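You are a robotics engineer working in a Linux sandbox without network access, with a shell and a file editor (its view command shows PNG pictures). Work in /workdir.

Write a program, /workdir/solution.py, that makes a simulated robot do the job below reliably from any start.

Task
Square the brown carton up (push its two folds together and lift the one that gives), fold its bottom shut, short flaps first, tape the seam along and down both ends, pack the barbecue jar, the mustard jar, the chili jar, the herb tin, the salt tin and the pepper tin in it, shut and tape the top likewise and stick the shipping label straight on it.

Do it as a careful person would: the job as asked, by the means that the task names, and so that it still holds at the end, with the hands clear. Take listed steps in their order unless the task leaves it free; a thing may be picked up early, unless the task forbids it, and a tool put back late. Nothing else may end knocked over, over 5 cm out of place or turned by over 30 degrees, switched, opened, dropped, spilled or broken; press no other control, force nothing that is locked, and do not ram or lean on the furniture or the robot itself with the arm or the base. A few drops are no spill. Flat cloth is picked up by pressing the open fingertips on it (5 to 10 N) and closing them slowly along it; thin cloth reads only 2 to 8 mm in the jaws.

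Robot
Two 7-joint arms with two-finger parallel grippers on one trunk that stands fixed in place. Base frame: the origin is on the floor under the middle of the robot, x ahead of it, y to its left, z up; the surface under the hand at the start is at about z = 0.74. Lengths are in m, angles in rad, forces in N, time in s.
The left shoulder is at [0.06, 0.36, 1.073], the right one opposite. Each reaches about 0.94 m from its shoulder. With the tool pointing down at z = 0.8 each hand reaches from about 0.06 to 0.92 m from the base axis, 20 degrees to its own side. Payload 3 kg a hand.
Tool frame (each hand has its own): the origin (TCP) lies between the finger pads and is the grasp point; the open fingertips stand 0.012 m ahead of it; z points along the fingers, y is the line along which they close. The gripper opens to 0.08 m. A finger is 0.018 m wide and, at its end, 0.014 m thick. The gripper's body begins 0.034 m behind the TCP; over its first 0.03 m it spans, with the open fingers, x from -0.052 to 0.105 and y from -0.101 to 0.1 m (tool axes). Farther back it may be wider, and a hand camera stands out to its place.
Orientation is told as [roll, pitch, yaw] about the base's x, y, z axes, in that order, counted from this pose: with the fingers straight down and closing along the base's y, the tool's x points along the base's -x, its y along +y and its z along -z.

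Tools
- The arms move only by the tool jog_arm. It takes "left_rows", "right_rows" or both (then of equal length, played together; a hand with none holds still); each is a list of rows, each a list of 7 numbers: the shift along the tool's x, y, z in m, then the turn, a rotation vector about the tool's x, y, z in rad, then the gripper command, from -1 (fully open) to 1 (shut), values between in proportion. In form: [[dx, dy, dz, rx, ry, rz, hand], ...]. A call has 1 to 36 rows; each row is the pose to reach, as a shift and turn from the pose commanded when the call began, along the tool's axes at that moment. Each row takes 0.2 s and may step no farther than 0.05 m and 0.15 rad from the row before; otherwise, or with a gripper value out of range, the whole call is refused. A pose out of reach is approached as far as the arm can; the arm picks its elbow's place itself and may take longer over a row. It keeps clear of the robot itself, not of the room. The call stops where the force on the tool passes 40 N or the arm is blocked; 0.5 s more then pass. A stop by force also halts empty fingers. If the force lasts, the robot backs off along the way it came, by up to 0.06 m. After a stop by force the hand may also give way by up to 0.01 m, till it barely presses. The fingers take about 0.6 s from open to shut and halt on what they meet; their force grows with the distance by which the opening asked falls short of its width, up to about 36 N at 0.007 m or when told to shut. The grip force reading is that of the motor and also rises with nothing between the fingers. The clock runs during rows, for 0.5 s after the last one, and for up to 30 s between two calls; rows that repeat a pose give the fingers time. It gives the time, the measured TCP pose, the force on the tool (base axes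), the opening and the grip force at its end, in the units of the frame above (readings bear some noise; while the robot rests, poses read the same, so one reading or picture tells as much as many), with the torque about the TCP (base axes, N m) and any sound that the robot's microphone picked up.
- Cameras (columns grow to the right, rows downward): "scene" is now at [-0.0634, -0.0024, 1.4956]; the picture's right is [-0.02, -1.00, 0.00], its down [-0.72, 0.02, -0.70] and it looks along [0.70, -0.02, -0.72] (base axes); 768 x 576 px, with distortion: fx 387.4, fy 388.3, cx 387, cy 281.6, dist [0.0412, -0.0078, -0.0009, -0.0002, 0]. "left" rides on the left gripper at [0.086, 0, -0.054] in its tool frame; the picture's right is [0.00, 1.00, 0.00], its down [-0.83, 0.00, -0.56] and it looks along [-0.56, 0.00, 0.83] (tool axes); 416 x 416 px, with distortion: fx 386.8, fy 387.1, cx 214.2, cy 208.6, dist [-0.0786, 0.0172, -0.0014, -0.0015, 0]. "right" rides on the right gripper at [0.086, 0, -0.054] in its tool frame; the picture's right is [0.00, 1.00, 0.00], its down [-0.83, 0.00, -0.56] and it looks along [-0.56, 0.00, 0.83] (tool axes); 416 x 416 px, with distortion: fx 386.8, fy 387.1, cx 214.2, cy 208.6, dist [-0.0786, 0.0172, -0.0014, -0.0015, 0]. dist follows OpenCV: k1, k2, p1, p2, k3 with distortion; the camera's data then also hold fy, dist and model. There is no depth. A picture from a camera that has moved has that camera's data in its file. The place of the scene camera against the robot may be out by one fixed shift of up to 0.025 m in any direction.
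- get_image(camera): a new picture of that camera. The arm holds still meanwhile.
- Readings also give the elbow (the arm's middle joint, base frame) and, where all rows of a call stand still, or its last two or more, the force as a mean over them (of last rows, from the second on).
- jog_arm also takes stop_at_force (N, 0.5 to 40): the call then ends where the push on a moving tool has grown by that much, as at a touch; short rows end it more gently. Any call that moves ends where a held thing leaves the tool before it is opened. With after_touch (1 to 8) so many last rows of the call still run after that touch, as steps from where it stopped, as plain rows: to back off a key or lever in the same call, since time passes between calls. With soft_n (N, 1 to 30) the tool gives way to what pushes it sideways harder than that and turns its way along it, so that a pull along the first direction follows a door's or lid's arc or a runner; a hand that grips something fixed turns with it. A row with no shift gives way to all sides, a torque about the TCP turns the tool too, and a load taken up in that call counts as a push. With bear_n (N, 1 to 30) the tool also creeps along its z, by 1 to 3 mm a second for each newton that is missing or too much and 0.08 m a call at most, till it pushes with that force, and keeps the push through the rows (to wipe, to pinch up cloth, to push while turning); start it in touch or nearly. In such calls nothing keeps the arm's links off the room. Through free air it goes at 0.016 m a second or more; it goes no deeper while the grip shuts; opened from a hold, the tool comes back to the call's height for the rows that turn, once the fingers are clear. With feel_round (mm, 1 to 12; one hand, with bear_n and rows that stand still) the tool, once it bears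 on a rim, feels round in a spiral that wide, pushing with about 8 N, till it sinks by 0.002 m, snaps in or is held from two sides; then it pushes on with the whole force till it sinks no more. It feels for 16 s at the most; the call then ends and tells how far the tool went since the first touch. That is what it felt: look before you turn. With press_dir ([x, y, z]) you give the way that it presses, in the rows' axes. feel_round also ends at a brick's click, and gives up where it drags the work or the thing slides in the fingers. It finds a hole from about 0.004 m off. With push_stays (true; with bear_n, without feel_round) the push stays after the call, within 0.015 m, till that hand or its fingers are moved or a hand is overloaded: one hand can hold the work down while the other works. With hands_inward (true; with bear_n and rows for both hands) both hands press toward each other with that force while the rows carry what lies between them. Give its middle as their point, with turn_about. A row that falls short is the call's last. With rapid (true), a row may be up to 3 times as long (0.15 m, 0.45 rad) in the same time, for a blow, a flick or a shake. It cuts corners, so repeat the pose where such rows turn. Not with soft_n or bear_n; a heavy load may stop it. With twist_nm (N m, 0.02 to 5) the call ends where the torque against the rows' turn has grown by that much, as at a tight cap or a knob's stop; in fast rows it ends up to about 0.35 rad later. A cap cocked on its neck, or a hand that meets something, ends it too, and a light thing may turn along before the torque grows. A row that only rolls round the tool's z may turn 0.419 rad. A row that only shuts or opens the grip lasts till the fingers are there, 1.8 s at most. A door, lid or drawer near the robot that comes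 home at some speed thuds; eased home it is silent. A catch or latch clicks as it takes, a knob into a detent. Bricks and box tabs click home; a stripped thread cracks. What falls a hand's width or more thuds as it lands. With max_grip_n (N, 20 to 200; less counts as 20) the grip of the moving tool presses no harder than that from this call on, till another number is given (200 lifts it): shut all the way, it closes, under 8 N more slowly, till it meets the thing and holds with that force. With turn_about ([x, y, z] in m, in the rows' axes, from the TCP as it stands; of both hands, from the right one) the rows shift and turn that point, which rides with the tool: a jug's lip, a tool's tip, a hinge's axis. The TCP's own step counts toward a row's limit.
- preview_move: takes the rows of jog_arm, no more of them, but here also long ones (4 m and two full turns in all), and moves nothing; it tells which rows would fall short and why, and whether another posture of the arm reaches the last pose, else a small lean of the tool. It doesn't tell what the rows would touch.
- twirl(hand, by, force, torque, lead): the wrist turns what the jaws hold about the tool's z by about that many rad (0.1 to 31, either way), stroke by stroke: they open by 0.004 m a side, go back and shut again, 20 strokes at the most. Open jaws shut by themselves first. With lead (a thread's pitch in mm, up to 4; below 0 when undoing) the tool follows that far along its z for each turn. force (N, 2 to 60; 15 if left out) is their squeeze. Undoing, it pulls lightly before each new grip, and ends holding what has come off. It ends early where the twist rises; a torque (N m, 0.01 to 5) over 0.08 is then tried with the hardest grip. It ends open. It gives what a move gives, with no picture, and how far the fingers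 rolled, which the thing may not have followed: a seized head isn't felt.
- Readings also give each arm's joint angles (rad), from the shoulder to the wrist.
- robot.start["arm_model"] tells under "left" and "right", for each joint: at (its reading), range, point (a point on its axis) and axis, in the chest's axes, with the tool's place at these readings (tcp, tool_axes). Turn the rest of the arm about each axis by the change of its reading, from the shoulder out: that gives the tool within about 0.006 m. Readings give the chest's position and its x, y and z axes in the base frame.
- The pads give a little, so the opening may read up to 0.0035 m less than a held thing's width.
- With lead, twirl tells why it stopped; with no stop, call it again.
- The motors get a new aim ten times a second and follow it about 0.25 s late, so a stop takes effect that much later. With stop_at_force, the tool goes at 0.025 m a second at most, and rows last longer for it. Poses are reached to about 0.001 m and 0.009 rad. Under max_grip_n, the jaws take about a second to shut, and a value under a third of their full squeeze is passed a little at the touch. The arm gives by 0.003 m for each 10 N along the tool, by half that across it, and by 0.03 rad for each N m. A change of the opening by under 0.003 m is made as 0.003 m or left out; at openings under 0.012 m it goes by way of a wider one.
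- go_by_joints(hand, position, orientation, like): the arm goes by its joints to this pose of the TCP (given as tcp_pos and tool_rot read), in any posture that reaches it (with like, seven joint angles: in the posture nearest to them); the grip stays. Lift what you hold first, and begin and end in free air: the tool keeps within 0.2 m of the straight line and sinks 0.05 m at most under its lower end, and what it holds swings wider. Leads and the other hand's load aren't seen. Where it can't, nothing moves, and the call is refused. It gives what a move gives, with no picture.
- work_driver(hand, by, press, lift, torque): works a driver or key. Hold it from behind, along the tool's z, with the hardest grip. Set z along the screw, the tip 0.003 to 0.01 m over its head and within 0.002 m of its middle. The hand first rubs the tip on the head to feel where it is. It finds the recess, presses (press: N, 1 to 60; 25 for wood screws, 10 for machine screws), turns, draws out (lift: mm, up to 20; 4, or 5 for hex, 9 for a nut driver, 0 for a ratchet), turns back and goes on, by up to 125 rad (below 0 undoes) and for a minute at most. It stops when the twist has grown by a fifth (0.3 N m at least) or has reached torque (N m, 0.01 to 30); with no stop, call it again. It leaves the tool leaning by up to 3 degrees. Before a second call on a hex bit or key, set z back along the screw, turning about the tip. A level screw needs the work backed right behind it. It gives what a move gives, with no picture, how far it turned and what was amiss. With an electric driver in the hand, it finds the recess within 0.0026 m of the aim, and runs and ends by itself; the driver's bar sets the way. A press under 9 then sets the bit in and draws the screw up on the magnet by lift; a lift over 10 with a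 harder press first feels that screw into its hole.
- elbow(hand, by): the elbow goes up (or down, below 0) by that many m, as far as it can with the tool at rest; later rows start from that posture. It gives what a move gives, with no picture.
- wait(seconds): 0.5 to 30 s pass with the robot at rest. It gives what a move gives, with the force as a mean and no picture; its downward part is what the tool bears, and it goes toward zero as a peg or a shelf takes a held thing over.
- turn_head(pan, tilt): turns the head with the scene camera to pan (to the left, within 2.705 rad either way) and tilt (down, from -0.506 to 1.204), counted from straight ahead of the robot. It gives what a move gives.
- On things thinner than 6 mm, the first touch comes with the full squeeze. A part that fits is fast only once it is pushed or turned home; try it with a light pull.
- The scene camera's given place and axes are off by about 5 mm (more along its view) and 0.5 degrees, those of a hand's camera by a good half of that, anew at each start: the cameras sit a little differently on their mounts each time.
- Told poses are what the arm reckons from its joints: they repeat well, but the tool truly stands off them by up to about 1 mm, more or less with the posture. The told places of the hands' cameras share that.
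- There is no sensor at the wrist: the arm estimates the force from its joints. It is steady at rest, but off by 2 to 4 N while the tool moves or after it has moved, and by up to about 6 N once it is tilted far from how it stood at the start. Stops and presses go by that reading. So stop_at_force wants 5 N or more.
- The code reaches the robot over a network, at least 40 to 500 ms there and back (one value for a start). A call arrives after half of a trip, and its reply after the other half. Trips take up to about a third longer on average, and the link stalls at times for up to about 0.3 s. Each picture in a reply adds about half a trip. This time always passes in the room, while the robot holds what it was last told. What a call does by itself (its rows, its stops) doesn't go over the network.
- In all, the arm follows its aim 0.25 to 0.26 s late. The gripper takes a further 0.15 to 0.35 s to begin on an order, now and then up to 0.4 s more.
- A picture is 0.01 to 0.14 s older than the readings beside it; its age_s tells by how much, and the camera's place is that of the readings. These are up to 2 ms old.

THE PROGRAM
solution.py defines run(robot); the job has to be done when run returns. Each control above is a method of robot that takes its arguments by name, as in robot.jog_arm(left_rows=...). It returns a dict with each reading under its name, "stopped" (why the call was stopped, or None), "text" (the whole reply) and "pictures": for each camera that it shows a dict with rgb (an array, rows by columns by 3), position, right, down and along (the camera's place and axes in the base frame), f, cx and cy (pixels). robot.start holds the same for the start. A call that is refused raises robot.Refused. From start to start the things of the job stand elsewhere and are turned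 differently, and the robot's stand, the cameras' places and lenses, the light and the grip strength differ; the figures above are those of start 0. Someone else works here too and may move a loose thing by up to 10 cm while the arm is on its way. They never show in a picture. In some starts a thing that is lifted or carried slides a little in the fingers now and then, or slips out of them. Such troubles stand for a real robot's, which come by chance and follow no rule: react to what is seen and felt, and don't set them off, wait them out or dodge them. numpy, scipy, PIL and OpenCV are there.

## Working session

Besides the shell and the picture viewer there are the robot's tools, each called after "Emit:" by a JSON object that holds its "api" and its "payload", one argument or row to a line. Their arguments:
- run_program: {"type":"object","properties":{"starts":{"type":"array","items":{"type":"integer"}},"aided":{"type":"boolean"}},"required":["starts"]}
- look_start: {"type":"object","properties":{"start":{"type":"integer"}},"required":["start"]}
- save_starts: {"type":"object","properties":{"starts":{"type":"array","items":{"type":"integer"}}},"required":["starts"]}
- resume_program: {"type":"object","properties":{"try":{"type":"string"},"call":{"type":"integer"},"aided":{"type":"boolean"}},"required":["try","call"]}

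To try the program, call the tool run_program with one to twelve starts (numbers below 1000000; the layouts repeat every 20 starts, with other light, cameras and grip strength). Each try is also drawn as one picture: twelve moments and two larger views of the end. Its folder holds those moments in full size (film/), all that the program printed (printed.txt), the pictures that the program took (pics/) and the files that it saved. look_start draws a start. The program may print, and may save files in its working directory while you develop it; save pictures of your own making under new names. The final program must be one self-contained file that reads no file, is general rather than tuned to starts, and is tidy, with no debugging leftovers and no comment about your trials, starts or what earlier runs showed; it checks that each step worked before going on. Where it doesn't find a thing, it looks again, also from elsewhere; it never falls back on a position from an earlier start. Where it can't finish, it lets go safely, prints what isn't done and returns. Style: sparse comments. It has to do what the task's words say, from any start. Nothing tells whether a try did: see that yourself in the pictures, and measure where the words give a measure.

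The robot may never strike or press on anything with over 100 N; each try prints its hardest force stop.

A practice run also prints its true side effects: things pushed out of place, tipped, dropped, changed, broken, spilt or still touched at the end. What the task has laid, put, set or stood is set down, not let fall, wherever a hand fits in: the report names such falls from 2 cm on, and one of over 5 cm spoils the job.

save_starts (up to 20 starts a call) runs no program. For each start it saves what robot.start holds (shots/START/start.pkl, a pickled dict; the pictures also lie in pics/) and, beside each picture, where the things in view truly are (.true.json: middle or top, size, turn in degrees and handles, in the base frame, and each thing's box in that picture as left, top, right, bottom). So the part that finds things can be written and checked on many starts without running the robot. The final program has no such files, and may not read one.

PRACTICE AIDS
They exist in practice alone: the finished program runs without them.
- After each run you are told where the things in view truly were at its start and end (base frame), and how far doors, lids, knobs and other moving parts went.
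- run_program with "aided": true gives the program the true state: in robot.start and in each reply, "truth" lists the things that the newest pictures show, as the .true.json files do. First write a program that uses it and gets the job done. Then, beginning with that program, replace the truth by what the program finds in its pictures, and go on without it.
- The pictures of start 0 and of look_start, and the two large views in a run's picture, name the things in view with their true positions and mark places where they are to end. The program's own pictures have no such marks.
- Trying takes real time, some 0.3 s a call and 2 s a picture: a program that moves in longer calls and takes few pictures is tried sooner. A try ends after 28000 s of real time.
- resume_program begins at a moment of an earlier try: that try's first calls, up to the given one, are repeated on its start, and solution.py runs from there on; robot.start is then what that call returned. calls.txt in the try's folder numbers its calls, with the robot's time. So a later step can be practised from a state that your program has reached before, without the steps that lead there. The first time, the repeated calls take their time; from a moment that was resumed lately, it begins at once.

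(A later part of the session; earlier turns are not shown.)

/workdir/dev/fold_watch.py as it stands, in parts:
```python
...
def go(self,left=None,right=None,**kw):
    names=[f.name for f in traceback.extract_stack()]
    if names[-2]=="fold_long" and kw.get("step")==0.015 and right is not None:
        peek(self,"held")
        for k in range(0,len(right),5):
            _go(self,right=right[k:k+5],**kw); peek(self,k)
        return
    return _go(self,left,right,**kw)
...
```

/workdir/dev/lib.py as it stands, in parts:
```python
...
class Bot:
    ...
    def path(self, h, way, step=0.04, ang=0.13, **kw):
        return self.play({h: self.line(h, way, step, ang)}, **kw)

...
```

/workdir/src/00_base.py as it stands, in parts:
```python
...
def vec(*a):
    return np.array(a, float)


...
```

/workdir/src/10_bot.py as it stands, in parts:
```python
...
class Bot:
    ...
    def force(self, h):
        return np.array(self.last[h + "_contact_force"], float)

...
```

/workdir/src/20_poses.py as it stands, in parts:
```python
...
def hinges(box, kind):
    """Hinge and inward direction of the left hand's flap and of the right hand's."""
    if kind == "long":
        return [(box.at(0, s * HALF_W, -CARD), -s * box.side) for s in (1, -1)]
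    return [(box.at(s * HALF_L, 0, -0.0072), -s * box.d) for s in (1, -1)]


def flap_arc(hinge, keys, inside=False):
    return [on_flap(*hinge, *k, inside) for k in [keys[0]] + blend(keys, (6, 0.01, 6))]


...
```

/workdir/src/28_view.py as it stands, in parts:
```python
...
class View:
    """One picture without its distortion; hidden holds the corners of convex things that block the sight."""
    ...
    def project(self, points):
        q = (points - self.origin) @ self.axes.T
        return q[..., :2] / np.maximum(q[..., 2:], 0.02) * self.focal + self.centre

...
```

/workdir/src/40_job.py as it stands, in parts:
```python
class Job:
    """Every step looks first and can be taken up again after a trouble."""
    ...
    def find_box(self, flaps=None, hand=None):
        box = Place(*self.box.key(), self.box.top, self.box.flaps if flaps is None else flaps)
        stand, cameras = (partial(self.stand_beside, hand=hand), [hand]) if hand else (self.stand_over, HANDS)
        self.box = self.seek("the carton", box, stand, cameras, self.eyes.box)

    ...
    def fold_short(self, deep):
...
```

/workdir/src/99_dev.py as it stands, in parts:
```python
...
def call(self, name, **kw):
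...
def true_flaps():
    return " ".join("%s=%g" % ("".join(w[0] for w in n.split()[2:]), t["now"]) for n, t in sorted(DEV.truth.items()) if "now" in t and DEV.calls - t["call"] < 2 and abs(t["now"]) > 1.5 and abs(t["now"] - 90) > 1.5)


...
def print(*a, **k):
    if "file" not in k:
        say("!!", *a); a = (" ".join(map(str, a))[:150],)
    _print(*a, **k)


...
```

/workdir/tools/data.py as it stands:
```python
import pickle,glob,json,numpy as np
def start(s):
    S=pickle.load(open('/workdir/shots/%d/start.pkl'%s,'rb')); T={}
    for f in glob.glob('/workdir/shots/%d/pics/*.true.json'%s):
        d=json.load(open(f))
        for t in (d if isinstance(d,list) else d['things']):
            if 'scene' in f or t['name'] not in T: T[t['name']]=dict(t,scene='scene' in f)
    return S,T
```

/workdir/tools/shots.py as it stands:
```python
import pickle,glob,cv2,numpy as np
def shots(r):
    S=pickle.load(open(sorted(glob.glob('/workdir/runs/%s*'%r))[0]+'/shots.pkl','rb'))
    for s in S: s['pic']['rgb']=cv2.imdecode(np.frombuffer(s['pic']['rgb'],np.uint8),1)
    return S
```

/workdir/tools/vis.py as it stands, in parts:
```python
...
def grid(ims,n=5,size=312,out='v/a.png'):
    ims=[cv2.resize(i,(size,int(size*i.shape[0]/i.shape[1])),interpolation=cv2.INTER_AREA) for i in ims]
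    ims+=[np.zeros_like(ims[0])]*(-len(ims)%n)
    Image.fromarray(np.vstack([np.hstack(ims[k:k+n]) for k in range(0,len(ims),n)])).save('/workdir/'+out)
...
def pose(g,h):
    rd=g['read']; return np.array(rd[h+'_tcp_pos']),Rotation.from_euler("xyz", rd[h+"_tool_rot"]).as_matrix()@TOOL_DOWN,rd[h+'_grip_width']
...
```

```bash
cd /workdir && cat src/99_dev.py build.py; cat tools/ed.py tools/L.sh tools/G.sh; cat dev/fold_watch.py; ls
```

```text
# ---- practice overlay ----
import pickle, traceback, types, copy
DEV = types.SimpleNamespace(calls=0, truth={}, log=[], shots=[], step="", f=None, scores=[], share=0)
np.set_printoptions(precision=3, suppress=True, linewidth=220)


def say(*a):
    DEV.f.write(" ".join(map(str, a)) + "\n"); DEV.f.flush()


_call = Bot.call
def call(self, name, **kw):
    DEV.calls += 1
    rep = _call(self, name, **kw)
    if name == "get_image":
        for t in rep.get("truth") or []:
            DEV.truth[t["name"]] = dict(t, call=DEV.calls)
        pic = {k: v for k, v in rep["pictures"][kw["camera"]].items()}
        DEV.shots.append(dict(step=DEV.step, call=DEV.calls, cam=kw["camera"], pic=pic, truth=rep.get("truth"),
                              read={k: v for k, v in self.last.items() if k.startswith(("left_", "right_"))}))
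        return rep
    fr = [f for f in traceback.extract_stack() if f.filename == __file__ or "solution" in f.filename]
    where = ">".join("%s:%d" % (f.name, f.lineno) for f in fr if f.name in Job.__dict__)[-40:]
    line = "%4d %6.1f %-40s" % (DEV.calls, self.last["clock"], where)
    for h in HANDS:
        if h + "_rows" in kw or kw.get("hand") == h or name == "wait":
            line += " | %s %s F%s w%.4f q%s" % (h[0], self.pos(h), np.round(self.force(h)).astype(int), self.width(h), np.round(self.joints(h), 1))
    extra = [l for l in rep["text"].splitlines() if not l.startswith(("left_", "right_", "clock", "chest", "head", "stops so far")) and "joints allow" not in l]
    say(line.replace("  ", " "), *(" >> " + e[:170] for e in extra))
    return rep
Bot.call = call


def tr(name):
    return DEV.truth.get(name)


def true_flaps():
    return " ".join("%s=%g" % ("".join(w[0] for w in n.split()[2:]), t["now"]) for n, t in sorted(DEV.truth.items()) if "now" in t and DEV.calls - t["call"] < 2 and abs(t["now"]) > 1.5 and abs(t["now"] - 90) > 1.5)


def true_place(kind, guess, args):
    fresh = lambda n: tr(n) if tr(n) and DEV.calls - tr(n)["call"] < 2 else None
    t = fresh({"gun": "red tape gun", "label": "shipping label", "leaflet": "leaflet", "item": guess}.get(kind, "brown carton inside")) if kind != "table" else None
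    if not t:
        return None
    if kind == "flat":
        h = t["yaw"] + 90; return Place(*Place(*t["top"][:2], h).at(0.045, -0.085)[:2], h)
    if kind == "tube":
        h = t["yaw"] + 90; return Place(*Place(*t["top"][:2], h).at(0.045)[:2], h)
    if kind == "box":
        return Place(*t["top"][:2], (t["yaw"] - guess.heading + 90) % 180 - 90 + guess.heading)
    if kind == "gun":
        return Place(*Place(*t["handles"][0][:2], t["yaw"]).at(0.0585)[:2], t["yaw"])
    if kind == "leaflet":
        return Place(*Place(*t["centre"][:2], t["yaw"] + 90).at(-0.075)[:2], t["yaw"] + 90)
    return Place(*t["centre"][:2], t["yaw"] + 90 if kind == "label" else 0)


_search, _locate, _fit = search, locate, fit
def search(*a, **k):
    r = _search(*a, **k); DEV.scores.append("S%.2f" % r[1]); return r
def locate(*a, **k):
    r = _locate(*a, **k); DEV.scores.append("L%.2f" % r[1]); return r
def fit(*a, **k):
    r = _fit(*a, **k); DEV.share = r[1]; return r


def watch(kind):
    plain = getattr(Eyes, kind)
    def finder(self, views, guess, *a, **k):
        DEV.scores = []
        f = plain(self, views, guess, *a, **k)
        t = true_place(kind, guess, a)
        if DEV.shots:
            for s in DEV.shots[-len(views):]:
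                s.update(what=kind, guess=guess if isinstance(guess, str) else (guess.key(), guess.top, guess.flaps), shifts=copy.deepcopy(self.shifts), white=dict(self.white))
        err = "" if not (f and t) else "err %d mm %.1f deg" % (f.gap(t) * 1000, (f.heading - t.heading + 90) % 180 - 90)
        bad = f and t and f.gap(t) > (0.005 if views[0].on_hand and kind != "tube" else 0.02)
        if f or kind != "item" or (t and len(a[0]) > 3000):
            say("   see", kind, guess if kind == "item" else "", np.array(f.key()) if f else "NONE", *DEV.scores[-2:], "%.2f" % DEV.share, err, "BAD" if bad else "",
                *((np.round(f.flaps), "|", true_flaps()) if f and kind == "box" else ()))
        return f
    setattr(Eyes, kind, finder)
for kind in ("table", "flat", "tube", "box", "gun", "label", "leaflet", "item"):
    watch(kind)

_taped = Eyes.taped
def taped(self, views, box, points):
    r = _taped(self, views, box, points); say("   see taped %.2f" % r); DEV.shots[-1]["what"] = DEV.shots[-2]["what"] = "tails"; return r
Eyes.taped = taped

_print = print
def print(*a, **k):
    if "file" not in k:
        say("!!", *a); a = (" ".join(map(str, a))[:150],)
    _print(*a, **k)


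def freeze(job):
    def plain(o):
        return {k: (("Place", v.x, v.y, v.heading, v.top, v.flaps) if isinstance(v, Place) else v) for k, v in vars(o).items() if k not in ("bot", "eyes", "robot", "arm", "last")}
    return pickle.dumps(dict(job=plain(job), eyes=plain(job.eyes), bot=plain(job.bot), arm={h: vars(a) for h, a in job.bot.arm.items()}, truth=DEV.truth, calls=DEV.calls))


def thaw(job, blob):
    d = pickle.loads(blob)
    for o, n in ((job, "job"), (job.eyes, "eyes"), (job.bot, "bot")):
        for k, v in d[n].items():
            setattr(o, k, Place(*v[1:]) if isinstance(v, tuple) and len(v) == 6 and v[0] == "Place" else v)
    for h in HANDS:
        vars(job.bot.arm[h]).update(d["arm"][h])
    DEV.truth, DEV.calls = d["truth"], d["calls"]


def run(robot):
    DEV.f = open("log.txt", "w")
    if RESUME:
        robot.start.setdefault("arm_model", pickle.loads(RESUME)["model"])
        for k in ("chest position", "chest axes"):
            robot.start.setdefault(k, pickle.loads(RESUME)[k])
    job = Job(robot)
    states, first = {}, 0
    keep = {"model": robot.start["arm_model"], **{k: robot.start[k] for k in ("chest position", "chest axes")}}
    if RESUME:
        d = pickle.loads(RESUME); first = d["index"]; thaw(job, d["state"])
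    try:
        for i, (name, step) in enumerate(job.steps()):
            if i < first:
                continue
            states[i] = dict(index=i, state=freeze(job), calls=DEV.calls, **keep)
            if i > LAST:
                break
            DEV.step = name; say("=== %d %s (after call %d)" % (i, name, DEV.calls))
            if not job.attempt(name, step):
                raise Trouble("gave up")
        print("END", DEV.step)
    except Exception as e:
        say(traceback.format_exc()); print("FAILED in", DEV.step, repr(e)[:200])
        try:
            for c in ("scene", "left", "right"):
                job.bot.call("get_image", camera=c)
            say("   ", true_flaps())
        except Exception:
            pass
    pickle.dump(states, open("states.pkl", "wb"))
    for s in DEV.shots:
        s["pic"]["rgb"] = cv2.imencode(".png", np.asarray(s["pic"]["rgb"], np.uint8))[1].tobytes()
    pickle.dump(DEV.shots, open("shots.pkl", "wb"))
#!/usr/bin/env python3
"""build.py [final] [-t] [-r RUN:STEP] [-l LAST] [-x extra.py]"""
import argparse,glob,pickle,py_compile
ap=argparse.ArgumentParser(); ap.add_argument('final',nargs='?'); ap.add_argument('-t',action='store_true'); ap.add_argument('-r'); ap.add_argument('-l',type=int,default=99); ap.add_argument('-x')
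a=ap.parse_args()
src=''.join(open(f).read() for f in sorted(glob.glob('/workdir/src/[0-9]*.py')) if 'dev' not in f)
if not a.final:
    blob=None
    if a.r:
        r,i=a.r.split(':'); d=sorted(glob.glob('/workdir/runs/%s*'%r))[0]
        st=pickle.load(open(d+'/states.pkl','rb'))[int(i)]; blob=pickle.dumps(st); print('resume',d.split('/')[-1],'call',st['calls'])
    src+='\n\nTRUE_EYES=%r\nLAST=%d\nRESUME=%r\n'%(a.t,a.l,blob)+open('/workdir/src/99_dev.py').read()
    if a.x: src+=open(a.x).read()
open('/workdir/solution.py','w').write(src); py_compile.compile('/workdir/solution.py',doraise=True)
def sub(f,a,b):
    f='/workdir/src/'+{'B':'10_bot.py','P':'20_poses.py','J':'40_job.py','C':'00_base.py','E':'30_eyes.py','D':'99_dev.py','R':'90_run.py'}.get(f,f)
    s=open(f).read(); assert s.count(a)==1,(f,a,s.count(a)); open(f,'w').write(s.replace(a,b))
def span(f,a,b,new):
    f='/workdir/src/'+{'B':'10_bot.py','P':'20_poses.py','J':'40_job.py','C':'00_base.py','E':'30_eyes.py','D':'99_dev.py','R':'90_run.py'}.get(f,f)
    s=open(f).read(); assert s.count(a)==1,(f,a,s.count(a)); i=s.index(a); j=s.index(b,i+len(a)) if b else len(s); open(f,'w').write(s[:i]+new+s[j:])
#!/bin/bash
# L.sh RUN PATTERN [before] [after] [width]: log lines round the first match
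f=$(ls -d /workdir/runs/$1*/ | head -1)log.txt
n=$(grep -n -- "$2" $f | sed -n "${6:-1}p" | cut -d: -f1); a=$((n-${3:-0})); [ $a -lt 1 ] && a=1
sed -n "$a,$((n+${4:-10}))p" $f | sed 's/  */ /g; s/\[ /[/g; s/ \]/]/g; s/\([ \[-]\)0\./\1./g; s/[^ ]*>\([a-z_]*:[0-9]*\) /\1 /; s/the force on the tool changed by as much as was asked.*/TOUCH/' | cut -c1-${5:-200}
#!/bin/bash
grep -E "$2" $(ls -d /workdir/runs/$1*/ | head -1)log.txt | sed 's/  */ /g; s/\[ /[/g; s/ \]/]/g; s/\([ \[-]\)0\./\1./g; s/ [0-9.]* [^ ]*>\([a-z_]*:[0-9]*\) / \1 /; s/q\[[^]]*\]//g' | cut -c1-${3:-130}

def peek(bot,tag):
    bot.call("get_image",camera="scene"); t=tr("brown carton inside"); f=true_flaps()
    bot.call("get_image",camera="left"); say("   PEEK",tag,t and (t["top"],t["yaw"]),f,'|',true_flaps())
_go=Bot.go
def go(self,left=None,right=None,**kw):
    names=[f.name for f in traceback.extract_stack()]
    if names[-2]=="fold_long" and kw.get("step")==0.015 and right is not None:
        peek(self,"held")
        for k in range(0,len(right),5):
            _go(self,right=right[k:k+5],**kw); peek(self,k)
        return
    return _go(self,left,right,**kw)
Bot.go=go
def attempt(self,name,step):
    step(); return True
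Job.attempt=attempt
__pycache__
build.py
dev
mk.sh
old
pics
runs
shots
solution.py
src
start0
tools
v
```

```bash
cd /workdir; ls runs | tail -30; cat tools/vis.py
```

```text
055_start2
055_start3
055_start5
055_start7
056_start7
057_start7
058_start3
059_start7
060_start7
061_start7
062_start7
063_start7
064_start7
065_start10
065_start11
065_start12
065_start13
065_start4
065_start6
065_start8
065_start9
066_start13
066_start15
066_start17
066_start18
066_start19
066_start2
066_start8
066_start9
067_start17
"""offline helpers: the program's namespace and true models"""
import sys,glob,pickle; sys.path.insert(0,'/workdir/tools')
from shots import *
from data import start
from PIL import Image
exec(''.join(open(f).read() for f in sorted(glob.glob('/workdir/src/[0-9]*.py')) if 'dev' not in f and '90_' not in f))
np.set_printoptions(precision=3,suppress=True,linewidth=200)
def T(s): return {t['name']:t for t in s['truth'] or []}
def grid(ims,n=5,size=312,out='v/a.png'):
    ims=[cv2.resize(i,(size,int(size*i.shape[0]/i.shape[1])),interpolation=cv2.INTER_AREA) for i in ims]
    ims+=[np.zeros_like(ims[0])]*(-len(ims)%n)
    Image.fromarray(np.vstack([np.hstack(ims[k:k+n]) for k in range(0,len(ims),n)])).save('/workdir/'+out)
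from functools import partial
FING=lattice(both(.012),(-.001,.03),(-.03,.013))
def pose(g,h):
    rd=g['read']; return np.array(rd[h+'_tcp_pos']),Rotation.from_euler("xyz", rd[h+"_tool_rot"]).as_matrix()@TOOL_DOWN,rd[h+'_grip_width']
def calib(S):
    W={};SH={h:[] for h in HANDS}
    for g in S:
        h=g['cam']; W.setdefault(h,whiteness(g['pic']['rgb']))
        if h!='scene' and pose(g,h)[2]>0.074:
            v=View(g['pic'],W[h],np.zeros(3)); parts=finger_shape(*pose(g,h),PAD_OUTLINE)
            q,sh=fit([v],'dark',lambda *t:[p-np.array(t)@v.axes for p in parts],(0,0,0),(.004,.004,.006)); SH[h].append([*q,sh])
    return W,{h:np.array(a) for h,a in SH.items()}
def draw(v,P,col='card, tape'):
    im=(np.clip(v.rgb*200,0,255)).astype(np.uint8); im[...,2]=np.maximum(im[...,2]*.6,v.layer(col)*160); im[v.seen==0]//=2
    mix,n=v.outline(P)
    for p in mix@v.project(np.vstack(P)): cv2.circle(im,tuple(int(a) for a in p.round()),1,(0,255,0),-1)
    return im
RUNS=['053_start0','053_start4','053_start6','053_start9','047_start11']
def groups(r):
    S=shots(r); W,SH=calib(S); C={h:np.median(a[a[:,3]>=np.median(a[:,3]),:3],0) for h,a in SH.items()}; k=0
    while k<len(S):
        s=S[k]; grp=[s]
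        if k+1<len(S) and S[k+1].get('what')==s.get('what') and S[k+1]['call']==s['call']+1: grp.append(S[k+1])
        k+=len(grp); t={}
        for g in grp: t.update(T(g))
        if s['cam']=='scene' or 'what' not in s: continue
        yield s,t,[View(g['pic'],W[g['cam']],C[g['cam']],finger_shape(*pose(g,g['cam']),FING)) for g in grp]
```

```bash
cd /workdir && tools/L.sh 066_start17 "=== 16" 0 60 190 | grep -v "^ *[0-9]* [0-9.]* \(stand_over\|stand_beside\)"; tools/G.sh 067_start17 "PEEK|see box" 200
```

```text
=== 16 fold the top shut (after call 471)
 see box [.508 -.007 30.464] S0.92 .92 err 5 mm -.5 deg BAD [-60. -59. -64. -66.] | btf=-59.3 bw=92.3 ftf=-60.3 ltf=-66.5 rtf=-65.8 rw=87.7
 477 790.8 fold_short:1289 | l [.426 .144 1.061] F[-2 0 -1] w0.0801 q[.2 -.4 .3 2.5 .1 1. -.6] | r [.593 -.156 1.061] F[0 1 -1] w0.0801 q[.2 .1 .2 2. -. 1.1 -1.7]
 478 793.9 fold_short:1289 | l [.699 .144 .91] F[-2 2 0] w0.0000 q[.1 .6 .2 1.7 -.2 .9 -2.2] | r [.317 -.158 .907] F[0 0 0] w0.0000 q[.3 -.4 .5 2.9 .3 .6 -.1]
 479 794.9 fold_short:1289 | l [.698 .104 .91] F[-1 1 -1] w0.0000 q[.2 .6 .2 1.6 -.2 .9 -2.1] | r [.316 -.12 .907] F[0 0 0] w0.0000 q[.3 -.3 .5 2.9 .3 .6 .]
 480 796.2 fold_short:1290 | l [.699 .104 .861] F[-1 2 1] w0.0000 q[.2 .7 .2 1.6 -.2 .8 -2.1] | r [.316 -.12 .858] F[-1 0 0] w0.0000 q[.2 -.1 .6 2.9 .2 .4 .1]
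 481 802.8 fold_short:1291 | l [.568 .026 .845] F[-5 -2 3] w0.0000 q[.2 .6 .4 1.9 . .8 -2.1] | r [.448 -.041 .846] F[1 0 4] w0.0000 q[.3 .3 .3 2.5 -.6 .1 .6]
 482 823.5 fold_short:1292 | l [.568 .026 .845] F[-4 -1 3] w0.0000 q[.2 .6 .4 1.9 . .8 -2.1] | r [.448 -.041 .846] F[2 1 4] w0.0000 q[.3 .3 .3 2.5 -.6 .1 .6]
 483 826.3 fold_short:1293 | l [.581 .035 .898] F[-1 1 0] w0.0000 q[.2 .5 .4 1.9 -. .9 -2.1] | r [.435 -.05 .899] F[0 0 -1] w0.0000 q[.1 .1 .5 2.6 -.2 .3 .3]
 see box [.51 -.007 30.473] S0.86 .86 err 4 mm -.5 deg [-60. -59. 65. 67.] | btf=-59.3 bw=92.3 ftf=-60.3 ltf=52.2 rtf=54 rw=87.7
 490 834.2 fold_long:1304 | l [.424 .143 1.061] F[-2 0 0] w0.0801 q[.1 -.4 .4 2.5 .2 1. -.7] | r [.592 -.157 1.061] F[0 1 -1] w0.0801 q[.1 .1 .3 2. -. 1.1 -1.7]
 491 836.5 fold_long:1304 | l [.485 .081 .947] F[0 1 1] w0.0801 q[.1 . .5 2.5 .1 .5 -.6] | r [.607 -.218 .939] F[0 1 0] w0.0000 q[-. .3 .2 2.1 .3 1. -2.1]
 492 837.6 fold_long:1304 | l [.486 .033 .947] F[0 3 0] w0.0801 q[.1 .1 .5 2.4 . .5 -.4] | r [.607 -.171 .938] F[0 0 -1] w0.0000 q[. .3 .2 2. .3 .9 -2.1]
 493 838.8 fold_long:1305 | l [.486 .033 .907] F[0 2 1] w0.0801 q[.2 .2 .5 2.4 -. .4 -.4] | r [.607 -.172 .868] F[0 0 1] w0.0000 q[. .4 .3 2. .3 .8 -2.1]
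 494 840.6 fold_long:1306 | l [.489 .034 .849] F[4 6 6] w0.0778 q[.2 .3 .4 2.4 -.2 .3 -.3]
 495 847.1 fold_long:1307 | r [.531 -.045 .861] F[5 -11 5] w0.0000 q[-. .5 .5 2.1 .7 .8 -2.2]
 496 849.4 fold_long:1308 | l [.414 .158 .867] F[0 4 4] w0.0000 q[.3 . .4 2.8 1.2 .1 -1.6]
 497 855.8 fold_long:1309 | l [.492 .025 .864] F[-1 5 14] w0.0000 q[.4 .3 .3 2.2 2.2 .1 -2.5]
 498 881.5 fold_long:1310 | l [.491 .025 .863] F[0 4 13] w0.0000 q[.4 .3 .3 2.2 2.2 .1 -2.5] | r [.529 -.041 .86] F[3 -4 3] w0.0000 q[-. .5 .5 2.1 .7 .8 -2.2]
 499 885.5 fold_long:1311 | l [.469 .061 .907] F[1 1 -1] w0.0000 q[.3 .1 .4 2.4 2.1 .2 -2.4] | r [.55 -.077 .906] F[0 0 0] w0.0000 q[-.1 .4 .4 2.1 .7 1. -2.2]
 see box [.46 .047 17.351] L0.47 S0.27 .79 err 5 mm .4 deg BAD [-59. 1. 90. 90.] | btf=2.4 bw=92.2 ftf=-60.6 ltf=52.2 lw=87.8 rtf=87.5 rw=87.8
 see box [.46 .046 17.253] S0.86 .86 err 4 mm .3 deg [-60. 2. 90. 90.] | btf=2.4 bw=92.2 ftf=-60.6 ltf=52.2 lw=87.8 rtf=87.5 rw=87.8
!! fold the top shut: the flaps aren't folded
 512 898.5 let_go:907 | l [.411 .204 1.062] F[0 2 0] w0.0801 q[.3 -.5 .1 2.6 . 1. -.9] | r [.509 -.111 1.061] F[0 0 0] w0.0798 q[.1 -.1 .4 2.2 . 1. -1.4]
 513 899.9 let_go:908 | l [.41 .204 1.121] F[-1 1 -1] w0.0801 q[.3 -.5 .1 2.5 . 1.2 -.9] | r [.509 -.111 1.121] F[0 0 -2] w0.0798 q[.1 -.1 .4 2.1 .1 1.2 -1.4]
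 see box [.46 .046 17.237] S0.91 .91 err 4 mm .2 deg [-60. 1. 90. 90.] | btf=2.4 bw=92.2 ftf=-60.6 ltf=52.2 lw=87.8 rtf=87.5 rw=87.8
 518 904.2 flare:1278 | l [.44 .197 .967] F[0 1 0] w0.0000 q[.4 -.3 -. 2.7 .3 .6 -1.1] | r [.48 -.105 .967] F[1 0 1] w0.0000 q[.1 -. .4 2.4 .3 .7 -1.6]
 519 905.6 flare:1278 | l [.44 .107 .967] F[0 2 -1] w0.0000 q[.5 -.2 .1 2.6 .3 .6 -.9] | r [.478 -.016 .967] F[1 0 0] w0.0000 q[.2 .1 .5 2.3 .2 .7 -1.4]
 520 912.7 flare:1279 | l [.417 .183 .837] F[0 7 4] w0.0000 q[.4 .1 .1 2.7 -. .3 -.8] | r [.503 -.092 .837] F[2 -6 3] w0.0000 q[.2 .3 .3 2.3 -.2 .5 -1.2]
 521 914.1 flare:1280 | l [.425 .158 .957] F[-1 1 -1] w0.0000 q[.4 -.2 .1 2.6 . .7 -.8] | r [.494 -.067 .957] F[1 0 -1] w0.0000 q[.2 .1 .4 2.3 -. .8 -1.2]
 see box [.459 .045 17.392] S0.88 .88 err 4 mm .4 deg [-64. -61. 90. 90.] | btf=-60.9 bw=92.2 ftf=-64.3 ltf=52.2 lw=87.8 rtf=53.9 rw=87.8
 527 919.2 fold_long:1304 | l [.445 .126 .947] F[-1 2 1] w0.0798 q[.5 -.1 .1 2.6 .2 .6 -.9] | r [.516 -.174 .935] F[-1 1 1] w0.0000 q[.1 .1 .2 2.4 .5 .8 -1.9]
 528 920.1 fold_long:1304 | l [.445 .091 .947] F[1 2 0] w0.0798 q[.5 -.1 .1 2.6 .2 .5 -.9] | r [.516 -.137 .935] F[0 0 0] w0.0000 q[.1 .1 .2 2.4 .5 .7 -1.9]
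 529 921.3 fold_long:1305 | l [.445 .09 .908] F[0 2 1] w0.0798 q[.5 . .1 2.6 .3 .4 -.9] | r [.516 -.138 .865] F[1 1 2] w0.0000 q[.1 .2 .3 2.4 .6 .6 -2.]
 530 923.2 fold_long:1306 | l [.448 .091 .849] F[3 5 5] w0.0781 q[.5 .2 .1 2.6 .3 .2 -1.]
 531 929.6 fold_long:1307 | r [.47 .009 .862] F[0 -4 7] w0.0000 q[.2 .4 .5 2.3 1.1 .6 -2.2]
 532 931.9 fold_long:1308 | l [.402 .23 .861] F[0 2 0] w0.0000 q[.8 -.1 -.3 2.8 1.1 .3 -1.9]
 533 938.4 fold_long:1309 | l [.449 .081 .862] F[-1 6 6] w0.0000 q[.9 .2 -.3 2.5 1.9 .5 -2.5]
 534 964.1 fold_long:1310 | l [.449 .081 .861] F[-1 5 5] w0.0000 q[.9 .2 -.3 2.5 1.9 .5 -2.5] | r [.469 .011 .861] F[1 -1 5] w0.0000 q[.2 .4 .5 2.3 1.1 .6 -2.2]
 535 967.4 fold_long:1311 | l [.435 .122 .907] F[1 1 -1] w0.0000 q[.8 -. -.3 2.7 1.7 .5 -2.3] | r [.483 -.032 .907] F[2 0 0] w0.0000 q[.1 .2 .4 2.3 1. .7 -2.2]
 see box [.508 -.007 30.472] S0.93 .93 err 5 mm -.5 deg BAD [-60. -59. -64. -66.] | btf=-59.3 bw=92.3 ftf=-60.3 ltf=-66.5 rtf=-65.8 rw=87.7
 see box [.51 -.007 30.364] S0.88 .88 err 4 mm .4 deg [-60. -59. 54. 58.] | btf=-59.3 bw=92.3 ftf=-60.3 ltf=53 rtf=52.3 rw=87.7
 PEEK held ([.506, -.009, .748], 30.0) btf=-59.3 bw=92.3 ftf=-60.3 ltf=86.5 rtf=95.1 rw=87.7 | btf=-59.3 bw=92.3 ftf=-60.3 ltf=86.5 rtf=95.1 rw=87.7
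 PEEK 0 ([.506, -.009, .748], 30.0) btf=-38.8 bw=92.3 ftf=-60.3 ltf=86.7 rtf=95.4 rw=87.7 | btf=-38.8 bw=92.3 ftf=-60.3 ltf=86.7 rtf=95.4 rw=87.7
 PEEK 5 ([.506, -.009, .748], 30.0) btf=-12.1 bw=92.3 ftf=-60.3 ltf=86.8 rtf=95.7 rw=87.7 | btf=-12.2 bw=92.3 ftf=-60.3 ltf=86.8 rtf=95.7 rw=87.7
 PEEK 10 ([.506, -.009, .748], 30.0) btf=16.7 bw=92.3 ftf=-60.3 ltf=86.8 rtf=95.7 rw=87.7 | btf=16.7 bw=92.3 ftf=-60.3 ltf=86.8 rtf=95.7 rw=87.7
 PEEK 15 ([.506, -.009, .748], 30.0) btf=45.1 bw=92.3 ftf=-60.3 ltf=86.8 rtf=95.7 rw=87.7 | btf=45.1 bw=92.3 ftf=-60.3 ltf=86.8 rtf=95.7 rw=87.7
 PEEK 20 ([.506, -.009, .748], 30.0) btf=70.6 bw=92.3 ftf=-60.9 ltf=87.9 rtf=96.7 rw=87.7 | btf=70.6 bw=92.3 ftf=-60.9 ltf=87.9 rtf=96.7 rw=87.7
 PEEK 25 ([.506, -.009, .748], 30.0) btf=86.9 bw=92.3 ftf=-61.8 rtf=98.2 rw=87.7 | btf=86.9 bw=92.3 ftf=-61.8 rtf=98.2 rw=87.7
 see box [.497 -.011 31.66] S0.82 .82 [44. 43. 90. 90.] | btf=43.2 bw=92.3 ftf=43.9 lw=87.7 rw=87.7
```

```bash
cd /workdir && cat tools/shots.py | head -20; python3 - <<'E'
import sys; sys.path.insert(0,'/workdir/tools')
from vis import *
S=shots('067_start17')
print([(s['call'],s['cam']) for s in S])
pk=[s for s in S if s['cam']=='scene'][0]; k=S.index(pk) if False else [i for i,s in enumerate(S) if s['cam']=='scene'][0]
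a=S[k]['pic']['rgb']; b=S[k+1]['pic']['rgb']
v=View(S[k]['pic'],np.ones(3)*200,np.zeros(3)); u=v.project(vec(.506,-.009,.85)).astype(int); print(u)
c=cv2.resize(a[u[1]-90:u[1]+90,u[0]-90:u[0]+90],(624,624),interpolation=cv2.INTER_CUBIC)
grid([c,cv2.resize(b,(624,624))],2,624)
for t in S[k]['truth']:
    if 'carton' in t['name']: print(t)
print(pose(S[k+1],'left'))
E
```

```text
import pickle,glob,cv2,numpy as np
def shots(r):
    S=pickle.load(open(sorted(glob.glob('/workdir/runs/%s*'%r))[0]+'/shots.pkl','rb'))
    for s in S: s['pic']['rgb']=cv2.imdecode(np.frombuffer(s['pic']['rgb'],np.uint8),1)
    return S
[(475, 'left'), (476, 'right'), (488, 'left'), (489, 'right'), (495, 'scene'), (496, 'left'), (498, 'scene'), (499, 'left'), (501, 'scene'), (502, 'left'), (504, 'scene'), (505, 'left'), (507, 'scene'), (508, 'left'), (510, 'scene'), (511, 'left'), (513, 'scene'), (514, 'left'), (524, 'left'), (525, 'right')]
[389 278]
{'name': 'brown carton', 'centre': [0.452, 0.06, 0.792], 'size': [0.24, 0.101, 0.004], 'yaw': 31.0, 'tilt': 90, 'foot_top_z': [0.742, 0.843]}
{'name': 'brown carton back top flap', 'centre': [0.566, -0.118, 0.865], 'handles': [[0.581, -0.143, 0.883]], 'moves': 'turns', 'axis': [-0.86, -0.51, 0.0], 'pivot': [0.547, -0.086, 0.843], 'now': -59.3, 'shut_open': [90.0, 0.0]}
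{'name': 'brown carton right top flap', 'centre': [0.568, 0.026, 0.835], 'handles': [[0.539, 0.007, 0.832]], 'moves': 'turns', 'axis': [0.55, -0.84, 0.0], 'pivot': [0.604, 0.05, 0.839], 'now': 95.1, 'shut_open': [90.0, 0.0]}
{'name': 'brown carton front top flap', 'centre': [0.433, 0.092, 0.864], 'handles': [[0.418, 0.118, 0.882]], 'moves': 'turns', 'axis': [0.86, 0.51, 0.0], 'pivot': [0.452, 0.06, 0.843], 'now': -60.3, 'shut_open': [90.0, 0.0]}
{'name': 'brown carton left top flap', 'centre': [0.431, -0.052, 0.842], 'handles': [[0.46, -0.033, 0.844]], 'moves': 'turns', 'axis': [-0.55, 0.84, 0.0], 'pivot': [0.395, -0.076, 0.839], 'now': 86.5, 'shut_open': [90.0, 0.0]}
{'name': 'brown carton front bottom flap', 'centre': [0.475, 0.023, 0.742], 'handles': [[0.459, -0.027, 0.742]], 'moves': 'turns', 'axis': [-0.86, -0.51, 0.0], 'pivot': [0.452, 0.06, 0.742], 'now': 90.0, 'shut_open': [90.0, 0.0]}
{'name': 'brown carton back wall', 'centre': [0.547, -0.086, 0.792], 'moves': 'turns', 'axis': [0.0, 0.0, -1.0], 'pivot': [0.649, -0.023, 0.792], 'now': 92.3, 'shut_open': [90.0, 0.0]}
{'name': 'brown carton right wall', 'centre': [0.604, 0.049, 0.792], 'moves': 'turns', 'axis': [0.0, 0.0, -1.0], 'pivot': [0.556, 0.12, 0.792], 'now': 87.7, 'shut_open': [90.0, 0.0]}
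{'name': 'brown carton right bottom flap', 'centre': [0.568, 0.026, 0.745], 'handles': [[0.524, 0.03, 0.745]], 'moves': 'turns', 'axis': [-0.55, 0.84, 0.0], 'pivot': [0.604, 0.049, 0.746], 'now': 89.7, 'shut_open': [90.0, 0.0]}
(array([0.489, 0.034, 0.849]), array([[-0.5  ,  0.861,  0.093],
       [ 0.847,  0.508, -0.154],
       [-0.18 ,  0.002, -0.984]]), 0.0778)
```

View /workdir/v/a.png

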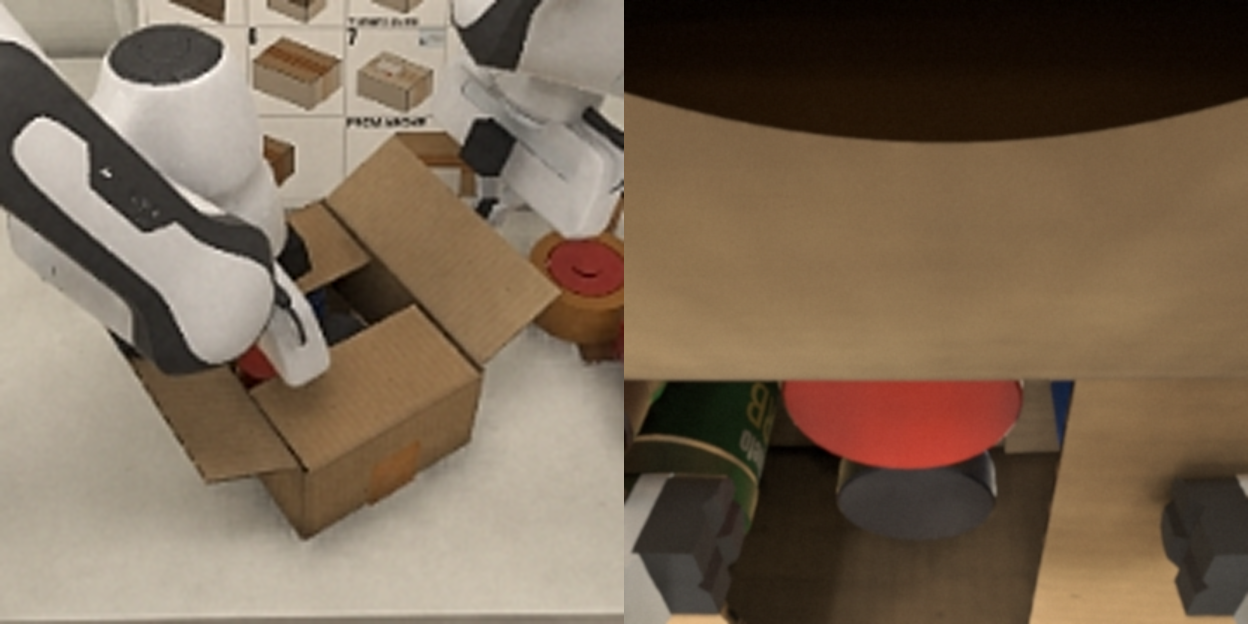

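```bash
cd /workdir && cat > dev/hold_test.py <<'E'

def peek(bot,tag):
    bot.call("get_image",camera="scene"); print("PEEK",tag,true_flaps())
def shut(self,deep):
    bot=self.bot
    self.find_box()
    pair=hinges(self.box,"short")
    _w=bot.wait
    def wait(s):
        peek(bot,"deep"); _w(s); peek(bot,"deep after")
    bot.wait=wait
    self.fold_short(deep); peek(bot,"released 20")
    bot.wait=_w
    _w(10); peek(bot,"10 s later")
    for t,dp in ((30,deep),(30,deep),(30,deep+3),(30,deep+6)):
        bot.go(*(flap_arc(hinge, [(45, 0.062, 10),(dp, 0.052, 15)]) for hinge in pair)); _w(t); peek(bot,"deep %s"%np.round(np.r_[bot.force("left"),bot.force("right")]))
        bot.go(*(flap_arc(hinge, [(dp, 0.052, 15), (45, 0.062, 10)]) for hinge in pair)); peek(bot,"released")
    _w(20); peek(bot,"20 s later")
Job.shut=shut
E
./build.py -r 066_start17:16 -l 16 -x dev/hold_test.py
```

```text
resume 066_start17 call 471
```

Emit:
{"api": "resume_program", "payload": {
  "try": "067_start17",
  "call": 471,
  "aided": true
}}

```text
start 17: the program ran to its end; ended at 1008 s after 42 calls; force stops 0; side effects: none; picture: runs/068_start17/film.png
truly, at the start (base frame, m): brown carton middle [0.473, 0.074, 0.742], turned -98.0 degrees; barbecue jar middle [0.317, 0.351, 0.777], turned 178.0 degrees; brown carton inside top [0.429, 0.08, 0.828], turned -98.0 degrees; mustard jar middle [0.712, 0.281, 0.777], turned 137.0 degrees; chili jar middle [0.403, 0.285, 0.777], turned -18.0 degrees; herb tin middle [0.479, 0.374, 0.769], turned 121.0 degrees; salt tin middle [0.589, 0.377, 0.769], turned 112.0 degrees; pepper tin middle [0.516, 0.26, 0.769], turned -6.0 degrees; shipping label middle [0.524, -0.514, 0.815], turned -52.0 degrees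; brown carton back bottom flap middle [0.357, -0.082, 0.752], turned to 0.0 degrees (shut 90.0, open 0.0); brown carton back wall middle [0.45, -0.094, 0.752], turned to 178.0 degrees (shut 90.0, open 0.0); brown carton back top flap middle [0.543, -0.107, 0.752], turned to 0.0 degrees (shut 90.0, open 0.0); brown carton front bottom flap middle [0.38, 0.087, 0.742], turned to 0.0 degrees (shut 90.0, open 0.0); brown carton left bottom flap middle [0.389, 0.121, 0.749], turned to 0.0 degrees (shut 90.0, open 0.0); brown carton left wall middle [0.478, 0.109, 0.749], turned to 2.0 degrees (shut 90.0, open 0.0); brown carton front top flap middle [0.566, 0.061, 0.742], turned to 0.0 degrees (shut 90.0, open 0.0)
truly, at the end (base frame, m): brown carton middle [0.462, 0.066, 0.792], turned 31.0 degrees; barbecue jar middle [0.418, -0.007, 0.784], turned 136.0 degrees; mustard jar middle [0.558, 0.076, 0.784], turned 122.0 degrees; chili jar middle [0.49, 0.033, 0.78], turned -26.0 degrees; salt tin middle [0.59, 0.006, 0.776], turned 103.0 degrees; shipping label middle [0.524, -0.514, 0.815], turned -52.0 degrees; brown carton left top flap middle [0.434, -0.05, 0.864], turned to 54.9 degrees (shut 90.0, open 0.0); brown carton right top flap middle [0.583, 0.035, 0.862], turned to 57.7 degrees (shut 90.0, open 0.0); brown carton left wall middle [0.404, -0.069, 0.792], turned to 87.7 degrees (shut 90.0, open 0.0); brown carton right wall middle [0.614, 0.055, 0.792], turned to 87.7 degrees (shut 90.0, open 0.0); brown carton front top flap middle [0.443, 0.098, 0.865], turned to -60.1 degrees (shut 90.0, open 0.0); brown carton back top flap middle [0.575, -0.112, 0.865], turned to -59.1 degrees (shut 90.0, open 0.0); brown carton back wall middle [0.556, -0.08, 0.792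], turned to 92.3 degrees (shut 90.0, open 0.0); leaflet middle [0.842, -0.052, 0.873], turned -91.0 degrees; red tape gun middle [0.569, -0.284, 0.769], turned 5.0 degrees
truly, parts that move: brown carton back bottom flap turns from 90 (shut) to 0 (open) degrees: 0 at the start, 0 to 90 on the way, 90 at the end; brown carton back wall turns from 90 (shut) to 0 (open) degrees: 178 at the start, 92.3 to 178 on the way, 92.3 at the end; brown carton back top flap turns from 90 (shut) to 0 (open) degrees: 0 at the start, -59.3 to 0 on the way, -59.1 at the end; brown carton front bottom flap turns from 90 (shut) to 0 (open) degrees: 0 at the start, 0 to 90 on the way, 90 at the end; brown carton left bottom flap turns from 90 (shut) to 0 (open) degrees: 0 at the start, 0 to 89.7 on the way, 89.7 at the end; brown carton left wall turns from 90 (shut) to 0 (open) degrees: 2 at the start, 2 to 87.7 on the way, 87.7 at the end; brown carton front top flap turns from 90 (shut) to 0 (open) degrees: 0 at the start, -60.3 to 0 on the way, -60.1 at the end; brown carton right top flap turns from 90 (shut) to 0 (open) degrees: -65.8 at the start, -65.8 to 105.5 on the way, 57.7 at the end
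PEEK deep bw=92.3 ltf=99.7 lw=87.7 rtf=100.9 rw=87.7
PEEK deep after bw=92.3 ltf=100 lw=87.7 rtf=100.9 rw=87.7
PEEK released 20 btf=-59.3 ftf=-60.3 ltf=51.6 lw=87.7 rtf=53 rw=87.7
PEEK 10 s later btf=-59.3 ftf=-60.3 ltf=51.6 lw=87.7 rtf=53 rw=87.7
PEEK deep [-4. -1.  4.  3.  0.  2.] bw=92.3 ltf=101.2 lw=87.7 rtf=100.7 rw=87.7
PEEK released btf=-59.2 ftf=-60.3 ltf=52.8 lw=87.7 rtf=53 rw=87.7
PEEK deep [-3. -1.  3.  2.  2.  3.] bw=92.3 ltf=101.2 lw=87.7 rtf=101.2 rw=87.7
PEEK released btf=-59.2 ftf=-60.2 ltf=52.9 lw=87.7 rtf=53.3 rw=87.7
PEEK deep [-4.  0.  4.  1. -0.  7.] bw=92.3 ltf=103 lw=87.7 rtf=104.2 rw=87.7
PEEK released btf=-59.2 ftf=-60.2 ltf=54.7 lw=87.7 rw=87.7
PEEK deep [-4. -1.  6.  5.  2.  8.] bw=92.3 ltf=103.3 lw=87.7 rtf=105.5 rw=87.7
PEEK released btf=-59.1 ftf=-60.1 ltf=54.9 lw=87.7 rw=87.7
PEEK 20 s later btf=-59.1 ftf=-60.1 ltf=54.9 lw=87.7 rtf=57.7 rw=87.7
FAILED in fold the top shut PicklingError("Can't pickle <class '<run_path>.Bot'>: import of module '<run_path>' failed")
```

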